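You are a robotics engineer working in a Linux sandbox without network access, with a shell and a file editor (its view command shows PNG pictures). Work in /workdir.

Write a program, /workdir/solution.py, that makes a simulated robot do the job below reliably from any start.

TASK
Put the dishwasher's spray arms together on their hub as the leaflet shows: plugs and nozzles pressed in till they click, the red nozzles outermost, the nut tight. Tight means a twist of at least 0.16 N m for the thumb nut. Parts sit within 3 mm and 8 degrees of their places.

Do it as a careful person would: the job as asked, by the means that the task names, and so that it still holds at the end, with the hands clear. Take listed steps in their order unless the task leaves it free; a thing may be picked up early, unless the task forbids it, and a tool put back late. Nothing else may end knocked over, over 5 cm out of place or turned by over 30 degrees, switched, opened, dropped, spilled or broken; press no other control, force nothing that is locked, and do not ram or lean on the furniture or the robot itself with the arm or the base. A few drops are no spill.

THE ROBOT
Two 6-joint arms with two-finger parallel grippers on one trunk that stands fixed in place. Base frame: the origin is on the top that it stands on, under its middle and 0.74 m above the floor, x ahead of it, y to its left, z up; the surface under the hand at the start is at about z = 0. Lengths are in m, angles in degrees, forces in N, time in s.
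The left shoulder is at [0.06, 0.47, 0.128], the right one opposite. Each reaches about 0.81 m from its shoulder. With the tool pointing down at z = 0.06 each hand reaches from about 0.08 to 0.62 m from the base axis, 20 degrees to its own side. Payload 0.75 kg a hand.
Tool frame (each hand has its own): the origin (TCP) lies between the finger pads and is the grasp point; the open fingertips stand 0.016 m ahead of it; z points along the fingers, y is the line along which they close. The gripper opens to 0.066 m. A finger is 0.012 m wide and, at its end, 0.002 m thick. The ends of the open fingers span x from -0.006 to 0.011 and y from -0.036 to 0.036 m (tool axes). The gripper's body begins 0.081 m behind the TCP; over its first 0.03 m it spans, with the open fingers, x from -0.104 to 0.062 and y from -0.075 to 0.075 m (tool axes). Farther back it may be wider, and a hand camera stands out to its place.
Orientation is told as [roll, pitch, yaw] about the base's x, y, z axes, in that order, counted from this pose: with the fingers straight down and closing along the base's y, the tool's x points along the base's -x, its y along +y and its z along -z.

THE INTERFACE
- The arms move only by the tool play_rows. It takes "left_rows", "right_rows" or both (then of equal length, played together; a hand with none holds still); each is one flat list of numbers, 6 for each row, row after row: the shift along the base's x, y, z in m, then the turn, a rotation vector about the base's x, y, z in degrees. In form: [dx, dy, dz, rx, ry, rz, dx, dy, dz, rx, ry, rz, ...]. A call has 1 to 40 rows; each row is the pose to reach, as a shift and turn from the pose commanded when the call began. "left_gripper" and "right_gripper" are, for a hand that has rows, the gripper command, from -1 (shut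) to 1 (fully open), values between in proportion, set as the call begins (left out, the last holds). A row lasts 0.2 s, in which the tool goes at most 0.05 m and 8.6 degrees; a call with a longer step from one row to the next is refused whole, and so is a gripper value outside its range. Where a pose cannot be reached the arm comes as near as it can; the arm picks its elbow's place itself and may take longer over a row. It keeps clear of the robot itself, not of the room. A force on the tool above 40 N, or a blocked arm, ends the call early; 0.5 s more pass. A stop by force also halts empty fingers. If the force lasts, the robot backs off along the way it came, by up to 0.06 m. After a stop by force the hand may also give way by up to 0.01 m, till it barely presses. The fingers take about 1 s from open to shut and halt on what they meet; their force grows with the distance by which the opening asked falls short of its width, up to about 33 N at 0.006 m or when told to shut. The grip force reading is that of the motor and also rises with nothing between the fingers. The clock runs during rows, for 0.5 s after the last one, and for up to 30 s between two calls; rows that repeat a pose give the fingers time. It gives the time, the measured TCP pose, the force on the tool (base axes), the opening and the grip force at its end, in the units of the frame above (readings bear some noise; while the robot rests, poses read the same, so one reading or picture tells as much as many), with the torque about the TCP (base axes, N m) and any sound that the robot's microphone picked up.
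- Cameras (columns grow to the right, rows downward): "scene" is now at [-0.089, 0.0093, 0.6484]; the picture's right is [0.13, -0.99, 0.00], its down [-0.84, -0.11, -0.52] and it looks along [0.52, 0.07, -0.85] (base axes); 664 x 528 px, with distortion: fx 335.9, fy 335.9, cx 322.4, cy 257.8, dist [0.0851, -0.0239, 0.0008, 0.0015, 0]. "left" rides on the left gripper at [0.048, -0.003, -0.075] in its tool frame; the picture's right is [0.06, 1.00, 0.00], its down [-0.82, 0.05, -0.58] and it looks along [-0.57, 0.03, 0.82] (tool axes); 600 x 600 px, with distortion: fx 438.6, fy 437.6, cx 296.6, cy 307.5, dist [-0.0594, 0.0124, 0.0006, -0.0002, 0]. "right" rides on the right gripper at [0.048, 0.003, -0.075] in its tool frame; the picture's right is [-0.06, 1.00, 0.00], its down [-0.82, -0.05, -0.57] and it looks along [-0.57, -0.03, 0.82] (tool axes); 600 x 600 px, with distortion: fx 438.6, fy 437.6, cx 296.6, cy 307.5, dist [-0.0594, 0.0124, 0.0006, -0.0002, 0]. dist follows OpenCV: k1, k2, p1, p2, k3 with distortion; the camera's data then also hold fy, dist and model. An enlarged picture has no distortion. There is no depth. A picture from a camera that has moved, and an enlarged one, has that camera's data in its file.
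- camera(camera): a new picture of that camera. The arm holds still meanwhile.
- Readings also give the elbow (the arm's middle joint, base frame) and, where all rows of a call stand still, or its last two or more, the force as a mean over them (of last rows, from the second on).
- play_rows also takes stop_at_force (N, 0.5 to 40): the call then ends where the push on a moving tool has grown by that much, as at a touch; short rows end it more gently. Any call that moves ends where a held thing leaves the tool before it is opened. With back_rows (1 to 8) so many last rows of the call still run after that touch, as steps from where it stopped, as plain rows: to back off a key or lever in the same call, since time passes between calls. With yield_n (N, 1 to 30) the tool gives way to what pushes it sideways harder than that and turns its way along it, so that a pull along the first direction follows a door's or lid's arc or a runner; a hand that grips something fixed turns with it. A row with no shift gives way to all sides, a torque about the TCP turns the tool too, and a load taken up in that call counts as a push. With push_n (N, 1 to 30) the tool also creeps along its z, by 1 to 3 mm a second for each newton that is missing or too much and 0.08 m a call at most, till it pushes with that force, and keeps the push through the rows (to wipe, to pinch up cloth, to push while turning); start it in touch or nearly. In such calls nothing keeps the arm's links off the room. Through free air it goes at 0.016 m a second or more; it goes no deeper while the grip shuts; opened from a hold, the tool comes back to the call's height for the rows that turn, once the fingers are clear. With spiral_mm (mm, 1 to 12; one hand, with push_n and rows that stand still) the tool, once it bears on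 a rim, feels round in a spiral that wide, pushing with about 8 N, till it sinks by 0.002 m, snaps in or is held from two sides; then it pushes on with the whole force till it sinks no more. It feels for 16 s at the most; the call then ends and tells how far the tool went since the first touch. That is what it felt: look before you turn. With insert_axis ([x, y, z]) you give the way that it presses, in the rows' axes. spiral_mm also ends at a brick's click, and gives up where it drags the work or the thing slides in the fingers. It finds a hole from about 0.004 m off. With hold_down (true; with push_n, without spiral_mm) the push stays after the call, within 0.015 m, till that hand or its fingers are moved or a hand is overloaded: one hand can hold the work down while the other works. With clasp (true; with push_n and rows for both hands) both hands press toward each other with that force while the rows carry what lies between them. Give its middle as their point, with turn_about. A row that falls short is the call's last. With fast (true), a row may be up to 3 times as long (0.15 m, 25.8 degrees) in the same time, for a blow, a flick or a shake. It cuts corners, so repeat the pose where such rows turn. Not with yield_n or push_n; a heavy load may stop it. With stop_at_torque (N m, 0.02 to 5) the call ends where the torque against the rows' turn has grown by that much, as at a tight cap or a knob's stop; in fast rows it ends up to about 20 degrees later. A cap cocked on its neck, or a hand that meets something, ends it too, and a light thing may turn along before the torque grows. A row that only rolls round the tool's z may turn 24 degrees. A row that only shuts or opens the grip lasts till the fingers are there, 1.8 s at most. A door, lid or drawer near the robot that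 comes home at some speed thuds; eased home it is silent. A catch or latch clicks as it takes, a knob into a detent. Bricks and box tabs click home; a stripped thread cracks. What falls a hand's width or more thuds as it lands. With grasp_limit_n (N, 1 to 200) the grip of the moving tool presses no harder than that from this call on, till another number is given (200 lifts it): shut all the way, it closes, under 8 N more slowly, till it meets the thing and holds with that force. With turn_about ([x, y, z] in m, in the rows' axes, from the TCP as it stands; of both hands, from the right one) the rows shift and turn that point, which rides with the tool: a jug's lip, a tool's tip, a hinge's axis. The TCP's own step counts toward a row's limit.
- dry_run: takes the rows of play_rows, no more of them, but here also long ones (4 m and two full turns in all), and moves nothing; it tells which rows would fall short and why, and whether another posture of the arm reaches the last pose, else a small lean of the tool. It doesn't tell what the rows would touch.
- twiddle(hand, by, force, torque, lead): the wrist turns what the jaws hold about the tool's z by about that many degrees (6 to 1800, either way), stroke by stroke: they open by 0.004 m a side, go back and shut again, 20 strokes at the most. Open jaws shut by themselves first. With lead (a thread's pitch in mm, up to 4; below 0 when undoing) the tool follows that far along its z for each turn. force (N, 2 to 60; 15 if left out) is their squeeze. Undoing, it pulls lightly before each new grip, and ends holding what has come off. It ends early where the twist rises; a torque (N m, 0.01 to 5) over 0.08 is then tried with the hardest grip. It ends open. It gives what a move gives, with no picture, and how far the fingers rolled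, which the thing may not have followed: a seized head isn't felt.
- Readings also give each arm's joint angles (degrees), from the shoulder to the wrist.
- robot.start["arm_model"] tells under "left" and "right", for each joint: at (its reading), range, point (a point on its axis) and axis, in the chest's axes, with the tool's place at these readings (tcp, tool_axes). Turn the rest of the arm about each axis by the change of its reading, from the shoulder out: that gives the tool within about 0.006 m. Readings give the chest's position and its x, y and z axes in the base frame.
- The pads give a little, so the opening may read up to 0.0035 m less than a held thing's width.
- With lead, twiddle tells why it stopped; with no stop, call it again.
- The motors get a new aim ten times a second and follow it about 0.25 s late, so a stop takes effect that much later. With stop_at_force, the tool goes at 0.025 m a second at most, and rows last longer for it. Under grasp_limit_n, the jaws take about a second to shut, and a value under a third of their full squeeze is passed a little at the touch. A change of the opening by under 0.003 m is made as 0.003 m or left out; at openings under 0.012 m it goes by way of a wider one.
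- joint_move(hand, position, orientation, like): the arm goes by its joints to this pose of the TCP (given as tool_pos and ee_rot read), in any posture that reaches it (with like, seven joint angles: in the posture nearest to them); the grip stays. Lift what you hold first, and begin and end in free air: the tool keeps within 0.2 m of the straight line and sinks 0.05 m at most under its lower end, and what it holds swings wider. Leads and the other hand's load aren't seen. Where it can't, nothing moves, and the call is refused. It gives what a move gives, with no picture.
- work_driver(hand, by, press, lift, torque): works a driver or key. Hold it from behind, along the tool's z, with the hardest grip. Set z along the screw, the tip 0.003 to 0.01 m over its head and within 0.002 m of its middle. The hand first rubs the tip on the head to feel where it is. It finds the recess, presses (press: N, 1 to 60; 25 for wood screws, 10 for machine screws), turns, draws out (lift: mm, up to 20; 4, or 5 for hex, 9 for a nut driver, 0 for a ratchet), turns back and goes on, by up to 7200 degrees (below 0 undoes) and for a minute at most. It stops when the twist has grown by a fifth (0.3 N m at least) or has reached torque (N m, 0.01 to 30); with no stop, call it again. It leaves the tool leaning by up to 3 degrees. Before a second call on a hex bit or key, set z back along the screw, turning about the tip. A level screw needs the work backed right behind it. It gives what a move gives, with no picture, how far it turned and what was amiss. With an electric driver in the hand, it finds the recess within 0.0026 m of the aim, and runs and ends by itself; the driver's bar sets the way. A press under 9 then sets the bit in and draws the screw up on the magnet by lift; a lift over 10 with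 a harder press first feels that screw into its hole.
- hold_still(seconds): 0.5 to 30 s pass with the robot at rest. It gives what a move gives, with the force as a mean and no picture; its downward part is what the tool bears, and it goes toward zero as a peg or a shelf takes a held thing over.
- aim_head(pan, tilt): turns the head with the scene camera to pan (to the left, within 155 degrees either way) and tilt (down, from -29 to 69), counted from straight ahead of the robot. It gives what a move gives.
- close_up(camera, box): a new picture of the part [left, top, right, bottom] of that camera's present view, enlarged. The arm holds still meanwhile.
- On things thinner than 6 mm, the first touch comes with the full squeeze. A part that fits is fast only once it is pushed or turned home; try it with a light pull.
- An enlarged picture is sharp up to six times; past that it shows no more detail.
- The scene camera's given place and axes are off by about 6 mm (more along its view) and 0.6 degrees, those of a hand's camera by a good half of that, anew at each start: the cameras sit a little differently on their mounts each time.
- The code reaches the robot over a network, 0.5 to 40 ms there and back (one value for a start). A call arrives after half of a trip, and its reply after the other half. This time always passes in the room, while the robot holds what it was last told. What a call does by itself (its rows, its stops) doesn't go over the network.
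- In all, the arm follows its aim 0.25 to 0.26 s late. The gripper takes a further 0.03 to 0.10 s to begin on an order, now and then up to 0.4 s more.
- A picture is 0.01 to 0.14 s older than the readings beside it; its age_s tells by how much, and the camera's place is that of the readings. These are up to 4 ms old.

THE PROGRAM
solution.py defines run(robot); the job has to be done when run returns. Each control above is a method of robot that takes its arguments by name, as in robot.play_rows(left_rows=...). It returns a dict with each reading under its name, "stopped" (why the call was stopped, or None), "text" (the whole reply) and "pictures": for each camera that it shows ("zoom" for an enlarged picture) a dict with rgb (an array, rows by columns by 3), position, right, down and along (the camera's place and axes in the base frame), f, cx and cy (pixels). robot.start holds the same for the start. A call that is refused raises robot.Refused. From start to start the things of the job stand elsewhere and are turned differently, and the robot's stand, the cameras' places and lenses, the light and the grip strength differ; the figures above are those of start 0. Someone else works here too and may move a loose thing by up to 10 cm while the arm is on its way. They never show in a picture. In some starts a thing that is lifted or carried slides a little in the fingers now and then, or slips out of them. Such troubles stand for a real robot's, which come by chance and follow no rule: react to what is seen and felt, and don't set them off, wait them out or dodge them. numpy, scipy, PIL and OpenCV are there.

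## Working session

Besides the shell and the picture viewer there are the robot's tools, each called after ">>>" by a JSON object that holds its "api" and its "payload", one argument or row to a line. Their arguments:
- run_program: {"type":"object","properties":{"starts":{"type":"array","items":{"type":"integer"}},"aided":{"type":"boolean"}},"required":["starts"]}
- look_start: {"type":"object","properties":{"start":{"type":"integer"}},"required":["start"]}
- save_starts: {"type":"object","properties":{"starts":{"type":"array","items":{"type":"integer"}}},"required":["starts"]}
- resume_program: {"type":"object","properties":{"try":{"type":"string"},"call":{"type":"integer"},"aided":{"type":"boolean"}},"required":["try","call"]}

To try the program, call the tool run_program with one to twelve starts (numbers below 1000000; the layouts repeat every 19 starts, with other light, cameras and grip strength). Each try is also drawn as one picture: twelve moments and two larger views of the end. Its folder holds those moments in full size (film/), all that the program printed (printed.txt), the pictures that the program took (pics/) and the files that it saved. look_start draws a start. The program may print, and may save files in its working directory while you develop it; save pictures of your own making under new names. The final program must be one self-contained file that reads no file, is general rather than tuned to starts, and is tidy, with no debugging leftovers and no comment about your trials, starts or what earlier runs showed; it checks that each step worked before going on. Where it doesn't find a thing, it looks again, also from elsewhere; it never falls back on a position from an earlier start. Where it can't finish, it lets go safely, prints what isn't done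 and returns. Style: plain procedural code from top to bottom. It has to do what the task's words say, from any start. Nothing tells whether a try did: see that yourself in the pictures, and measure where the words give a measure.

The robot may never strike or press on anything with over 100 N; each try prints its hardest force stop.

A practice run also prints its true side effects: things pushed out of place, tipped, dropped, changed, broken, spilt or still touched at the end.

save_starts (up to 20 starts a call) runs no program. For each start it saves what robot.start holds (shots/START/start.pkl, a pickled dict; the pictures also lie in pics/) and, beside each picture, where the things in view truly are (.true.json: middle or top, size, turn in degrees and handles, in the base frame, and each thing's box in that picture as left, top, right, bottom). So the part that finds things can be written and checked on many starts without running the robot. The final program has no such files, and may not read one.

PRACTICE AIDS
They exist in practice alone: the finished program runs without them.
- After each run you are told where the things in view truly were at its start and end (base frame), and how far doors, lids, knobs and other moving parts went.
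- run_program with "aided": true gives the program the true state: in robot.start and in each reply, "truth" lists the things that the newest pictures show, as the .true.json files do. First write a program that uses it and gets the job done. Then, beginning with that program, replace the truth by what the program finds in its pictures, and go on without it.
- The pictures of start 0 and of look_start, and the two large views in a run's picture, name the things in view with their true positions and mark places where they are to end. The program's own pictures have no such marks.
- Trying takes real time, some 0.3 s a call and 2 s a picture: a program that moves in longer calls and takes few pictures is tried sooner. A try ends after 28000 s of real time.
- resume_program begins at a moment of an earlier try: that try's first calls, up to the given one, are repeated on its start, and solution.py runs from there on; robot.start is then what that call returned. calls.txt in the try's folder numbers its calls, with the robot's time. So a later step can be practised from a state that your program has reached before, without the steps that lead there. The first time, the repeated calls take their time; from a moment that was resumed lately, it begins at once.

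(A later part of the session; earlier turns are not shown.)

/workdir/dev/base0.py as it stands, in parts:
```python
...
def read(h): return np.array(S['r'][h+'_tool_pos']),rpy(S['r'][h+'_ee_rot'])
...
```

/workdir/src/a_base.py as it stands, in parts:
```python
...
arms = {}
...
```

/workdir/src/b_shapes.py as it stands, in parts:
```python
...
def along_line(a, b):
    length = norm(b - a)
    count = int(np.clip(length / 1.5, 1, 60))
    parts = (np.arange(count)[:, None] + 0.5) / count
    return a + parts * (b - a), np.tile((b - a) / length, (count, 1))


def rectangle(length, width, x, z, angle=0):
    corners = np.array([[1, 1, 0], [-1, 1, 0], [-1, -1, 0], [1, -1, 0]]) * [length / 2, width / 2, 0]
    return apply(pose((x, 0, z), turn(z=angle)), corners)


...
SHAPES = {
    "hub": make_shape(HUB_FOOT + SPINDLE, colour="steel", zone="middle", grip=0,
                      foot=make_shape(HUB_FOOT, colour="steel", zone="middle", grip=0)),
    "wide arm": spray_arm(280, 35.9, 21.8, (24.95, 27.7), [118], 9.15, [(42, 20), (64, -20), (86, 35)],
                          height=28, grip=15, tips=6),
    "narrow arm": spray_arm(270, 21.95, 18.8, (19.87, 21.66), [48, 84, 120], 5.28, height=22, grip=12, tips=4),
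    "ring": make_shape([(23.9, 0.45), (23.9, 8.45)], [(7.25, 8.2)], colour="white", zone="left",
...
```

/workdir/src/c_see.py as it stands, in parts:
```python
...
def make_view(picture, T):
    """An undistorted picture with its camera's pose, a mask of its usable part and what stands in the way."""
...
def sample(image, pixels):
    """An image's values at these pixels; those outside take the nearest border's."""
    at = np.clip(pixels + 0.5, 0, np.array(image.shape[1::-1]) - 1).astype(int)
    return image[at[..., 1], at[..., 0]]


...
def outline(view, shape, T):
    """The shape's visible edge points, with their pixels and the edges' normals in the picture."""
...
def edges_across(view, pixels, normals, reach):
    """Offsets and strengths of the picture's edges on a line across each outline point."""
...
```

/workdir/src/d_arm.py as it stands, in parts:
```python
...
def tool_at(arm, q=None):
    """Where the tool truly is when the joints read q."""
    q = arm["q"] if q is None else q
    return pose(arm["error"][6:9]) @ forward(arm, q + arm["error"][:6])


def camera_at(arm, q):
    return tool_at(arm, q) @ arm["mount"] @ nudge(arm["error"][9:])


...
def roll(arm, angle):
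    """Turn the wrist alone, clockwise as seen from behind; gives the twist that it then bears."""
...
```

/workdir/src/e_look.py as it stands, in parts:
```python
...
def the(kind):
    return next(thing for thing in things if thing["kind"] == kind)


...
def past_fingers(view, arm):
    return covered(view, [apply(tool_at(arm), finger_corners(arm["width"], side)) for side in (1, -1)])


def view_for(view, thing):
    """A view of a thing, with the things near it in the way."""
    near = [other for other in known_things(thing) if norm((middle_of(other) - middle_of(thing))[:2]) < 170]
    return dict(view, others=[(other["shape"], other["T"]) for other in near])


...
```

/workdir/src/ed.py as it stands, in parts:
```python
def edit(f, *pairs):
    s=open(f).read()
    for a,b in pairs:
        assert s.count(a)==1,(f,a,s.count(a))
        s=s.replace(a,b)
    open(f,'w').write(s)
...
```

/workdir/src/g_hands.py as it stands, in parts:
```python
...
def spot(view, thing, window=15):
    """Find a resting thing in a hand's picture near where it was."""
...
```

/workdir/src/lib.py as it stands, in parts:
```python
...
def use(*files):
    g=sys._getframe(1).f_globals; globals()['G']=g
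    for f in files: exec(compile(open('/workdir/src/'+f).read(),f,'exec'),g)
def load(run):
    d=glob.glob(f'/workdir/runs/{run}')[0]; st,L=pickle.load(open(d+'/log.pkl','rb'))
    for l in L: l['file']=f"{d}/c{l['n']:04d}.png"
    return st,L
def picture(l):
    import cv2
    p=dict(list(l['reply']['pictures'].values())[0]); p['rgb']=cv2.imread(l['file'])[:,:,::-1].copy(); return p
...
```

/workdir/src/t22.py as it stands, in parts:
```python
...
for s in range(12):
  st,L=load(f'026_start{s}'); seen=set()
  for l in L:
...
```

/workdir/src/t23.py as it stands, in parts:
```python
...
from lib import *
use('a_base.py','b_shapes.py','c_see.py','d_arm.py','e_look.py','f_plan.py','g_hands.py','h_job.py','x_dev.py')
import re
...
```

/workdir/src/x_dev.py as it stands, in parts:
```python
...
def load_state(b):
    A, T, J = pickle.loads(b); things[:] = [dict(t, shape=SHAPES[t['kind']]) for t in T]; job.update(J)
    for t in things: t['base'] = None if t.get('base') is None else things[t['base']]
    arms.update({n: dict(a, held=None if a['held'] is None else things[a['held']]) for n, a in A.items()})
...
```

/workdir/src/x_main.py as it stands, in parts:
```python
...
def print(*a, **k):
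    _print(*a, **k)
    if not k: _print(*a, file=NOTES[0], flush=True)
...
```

View /tmp/a.png

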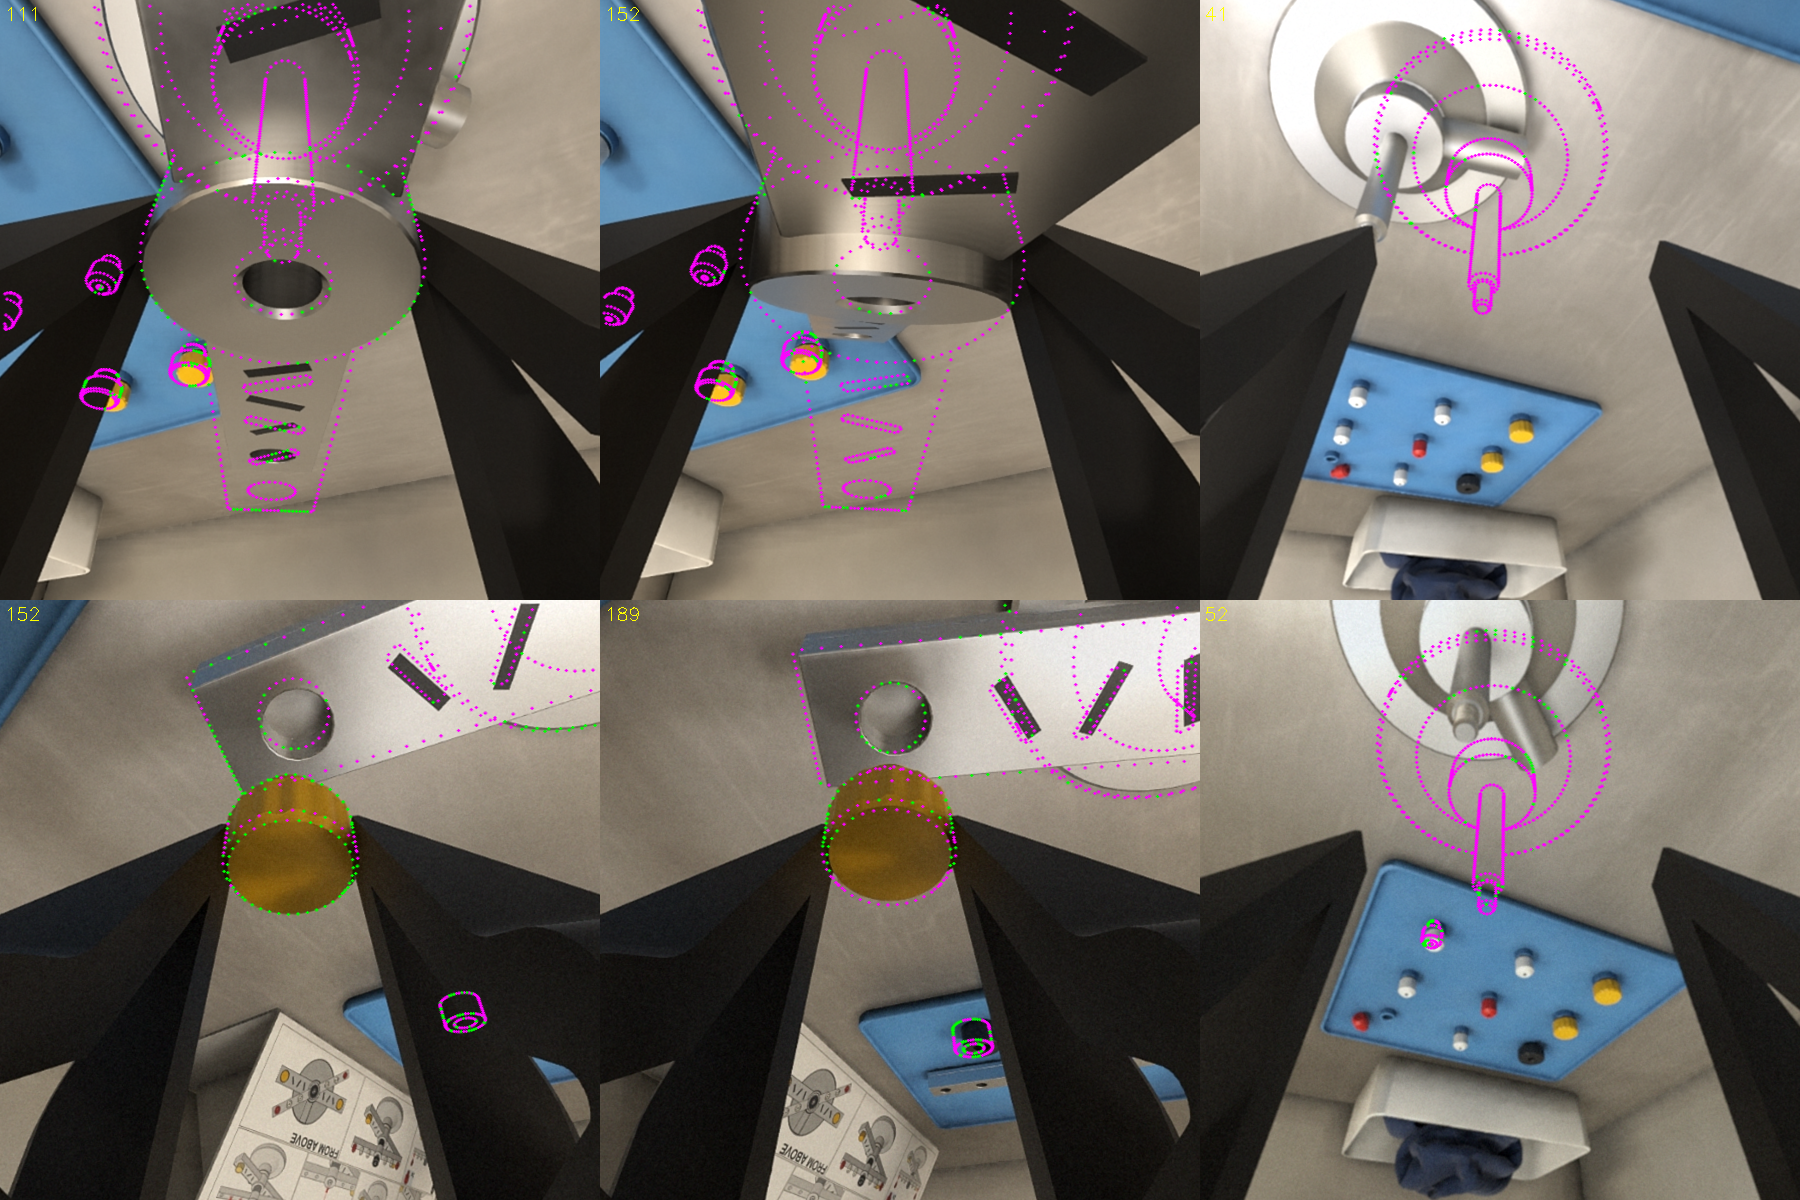

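```bash
cd /workdir/src; cat ed.py; mkdir -p /workdir/bak/026 && cp [a-h]_*.py x_dev.py /workdir/bak/026/; cat > t24.py <<'EOF'
import sys; sys.path.insert(0,'/workdir/src')
from lib import *
use('a_base.py','b_shapes.py','c_see.py','d_arm.py','e_look.py','f_plan.py','g_hands.py','h_job.py','x_dev.py')
import re
note=lambda *a:None
for kind,z0 in (('wide arm',5),('narrow arm',4)):
  V=[]
  for s in (0,1,2,4,6,9,10):
    run_=f'026_start{s}'; st,L=load(run_); byn={l['n']:l for l in L}; k=0
    for m in re.finditer(r'\[(\d+)\] spot '+kind+r' .*\] ([\d.]+) (\d+)',open(f'/workdir/runs/{run_}/notes.txt').read()):
        n=int(m.group(1))
        if float(m.group(2))<0.85 or byn[n]['kw']['camera']!='right' or k>=2: continue
        load_state(byn[n]['state']); arm=arms['right']; v=past_fingers(make_view(picture(byn[n]),camera_at(arm,arm['q'])),arm)
        if arm['held']: arm['held']['T']=tool_at(arm)@arm['hold']
        t=the(kind); spot(v,t); V.append((view_for(v,t),t['T'])); k+=1
  sh=SHAPES[kind]; (lo,hi),=sh['boxes']
  out=[]
  for z in np.arange(-1,10,0.25):
    pts=[along_line(a,b) for a,b in zip(rectangle(2*hi[0],2*hi[1],0,z),np.roll(rectangle(2*hi[0],2*hi[1],0,z),1,0))]
    s2=dict(sh,points=np.vstack([p[0] for p in pts]),tangents=np.vstack([p[1] for p in pts]),cones=[],boxes=[((lo[0],lo[1],z),hi)])
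    tot=n=0
    for v,T in V:
        P,U,N=outline(v,s2,T); ok=sample(v['free'],U)>0
        if ok.sum()<5: continue
        o,s=edges_across(v,U[ok],N[ok],2); tot+=((s>0)&(abs(o)<0.8)).any(1).sum(); n+=ok.sum()
    out.append((z,round(tot/n,2)))
  print(kind,len(V),[(float(a),float(b)) for a,b in out])
EOF
python3 t24.py
```

```text
def edit(f, *pairs):
    s=open(f).read()
    for a,b in pairs:
        assert s.count(a)==1,(f,a,s.count(a))
        s=s.replace(a,b)
    open(f,'w').write(s)
def cut(f,a,b,new):
    s=open(f).read(); i=s.index(a); j=s.index(b,i) if b else len(s)
    open(f,'w').write(s[:i]+new+s[j:])Traceback (most recent call last):
  File "/workdir/src/t24.py", line 15, in <module>
    t=the(kind); spot(v,t); V.append((view_for(v,t),t['T'])); k+=1
                 ~~~~^^^^^
  File "g_hands.py", line 40, in spot
    raise Trouble(f"the {thing['kind']} is not where it was")
Trouble: the wide arm is not where it was
```

```bash
cd /workdir/src; python3 - <<'EOF'
from ed import *
edit('t24.py',("t=the(kind); spot(v,t); V.append((view_for(v,t),t['T'])); k+=1","t=the(kind)\n        with suppress(Trouble): spot(v,t); V.append((view_for(v,t),t['T'])); k+=1"))
EOF
python3 t24.py
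```

```text
wide arm 14 [(-1.0, 0.31), (-0.75, 0.3), (-0.5, 0.28), (-0.25, 0.27), (0.0, 0.25), (0.25, 0.24), (0.5, 0.23), (0.75, 0.21), (1.0, 0.19), (1.25, 0.18), (1.5, 0.16), (1.75, 0.16), (2.0, 0.18), (2.25, 0.18), (2.5, 0.21), (2.75, 0.26), (3.0, 0.3), (3.25, 0.31), (3.5, 0.34), (3.75, 0.36), (4.0, 0.4), (4.25, 0.38), (4.5, 0.42), (4.75, 0.43), (5.0, 0.38), (5.25, 0.35), (5.5, 0.3), (5.75, 0.27), (6.0, 0.21), (6.25, 0.12), (6.5, 0.09), (6.75, 0.06), (7.0, 0.04), (7.25, 0.05), (7.5, 0.04), (7.75, 0.06), (8.0, 0.07), (8.25, 0.07), (8.5, 0.07), (8.75, 0.09), (9.0, 0.11), (9.25, 0.13), (9.5, 0.15), (9.75, 0.16)]
narrow arm 14 [(-1.0, 0.14), (-0.75, 0.14), (-0.5, 0.13), (-0.25, 0.14), (0.0, 0.17), (0.25, 0.19), (0.5, 0.22), (0.75, 0.27), (1.0, 0.3), (1.25, 0.33), (1.5, 0.36), (1.75, 0.4), (2.0, 0.43), (2.25, 0.49), (2.5, 0.54), (2.75, 0.61), (3.0, 0.65), (3.25, 0.67), (3.5, 0.67), (3.75, 0.67), (4.0, 0.64), (4.25, 0.59), (4.5, 0.51), (4.75, 0.38), (5.0, 0.28), (5.25, 0.22), (5.5, 0.19), (5.75, 0.15), (6.0, 0.13), (6.25, 0.11), (6.5, 0.09), (6.75, 0.09), (7.0, 0.09), (7.25, 0.09), (7.5, 0.08), (7.75, 0.08), (8.0, 0.1), (8.25, 0.11), (8.5, 0.11), (8.75, 0.14), (9.0, 0.13), (9.25, 0.13), (9.5, 0.1), (9.75, 0.09)]
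```

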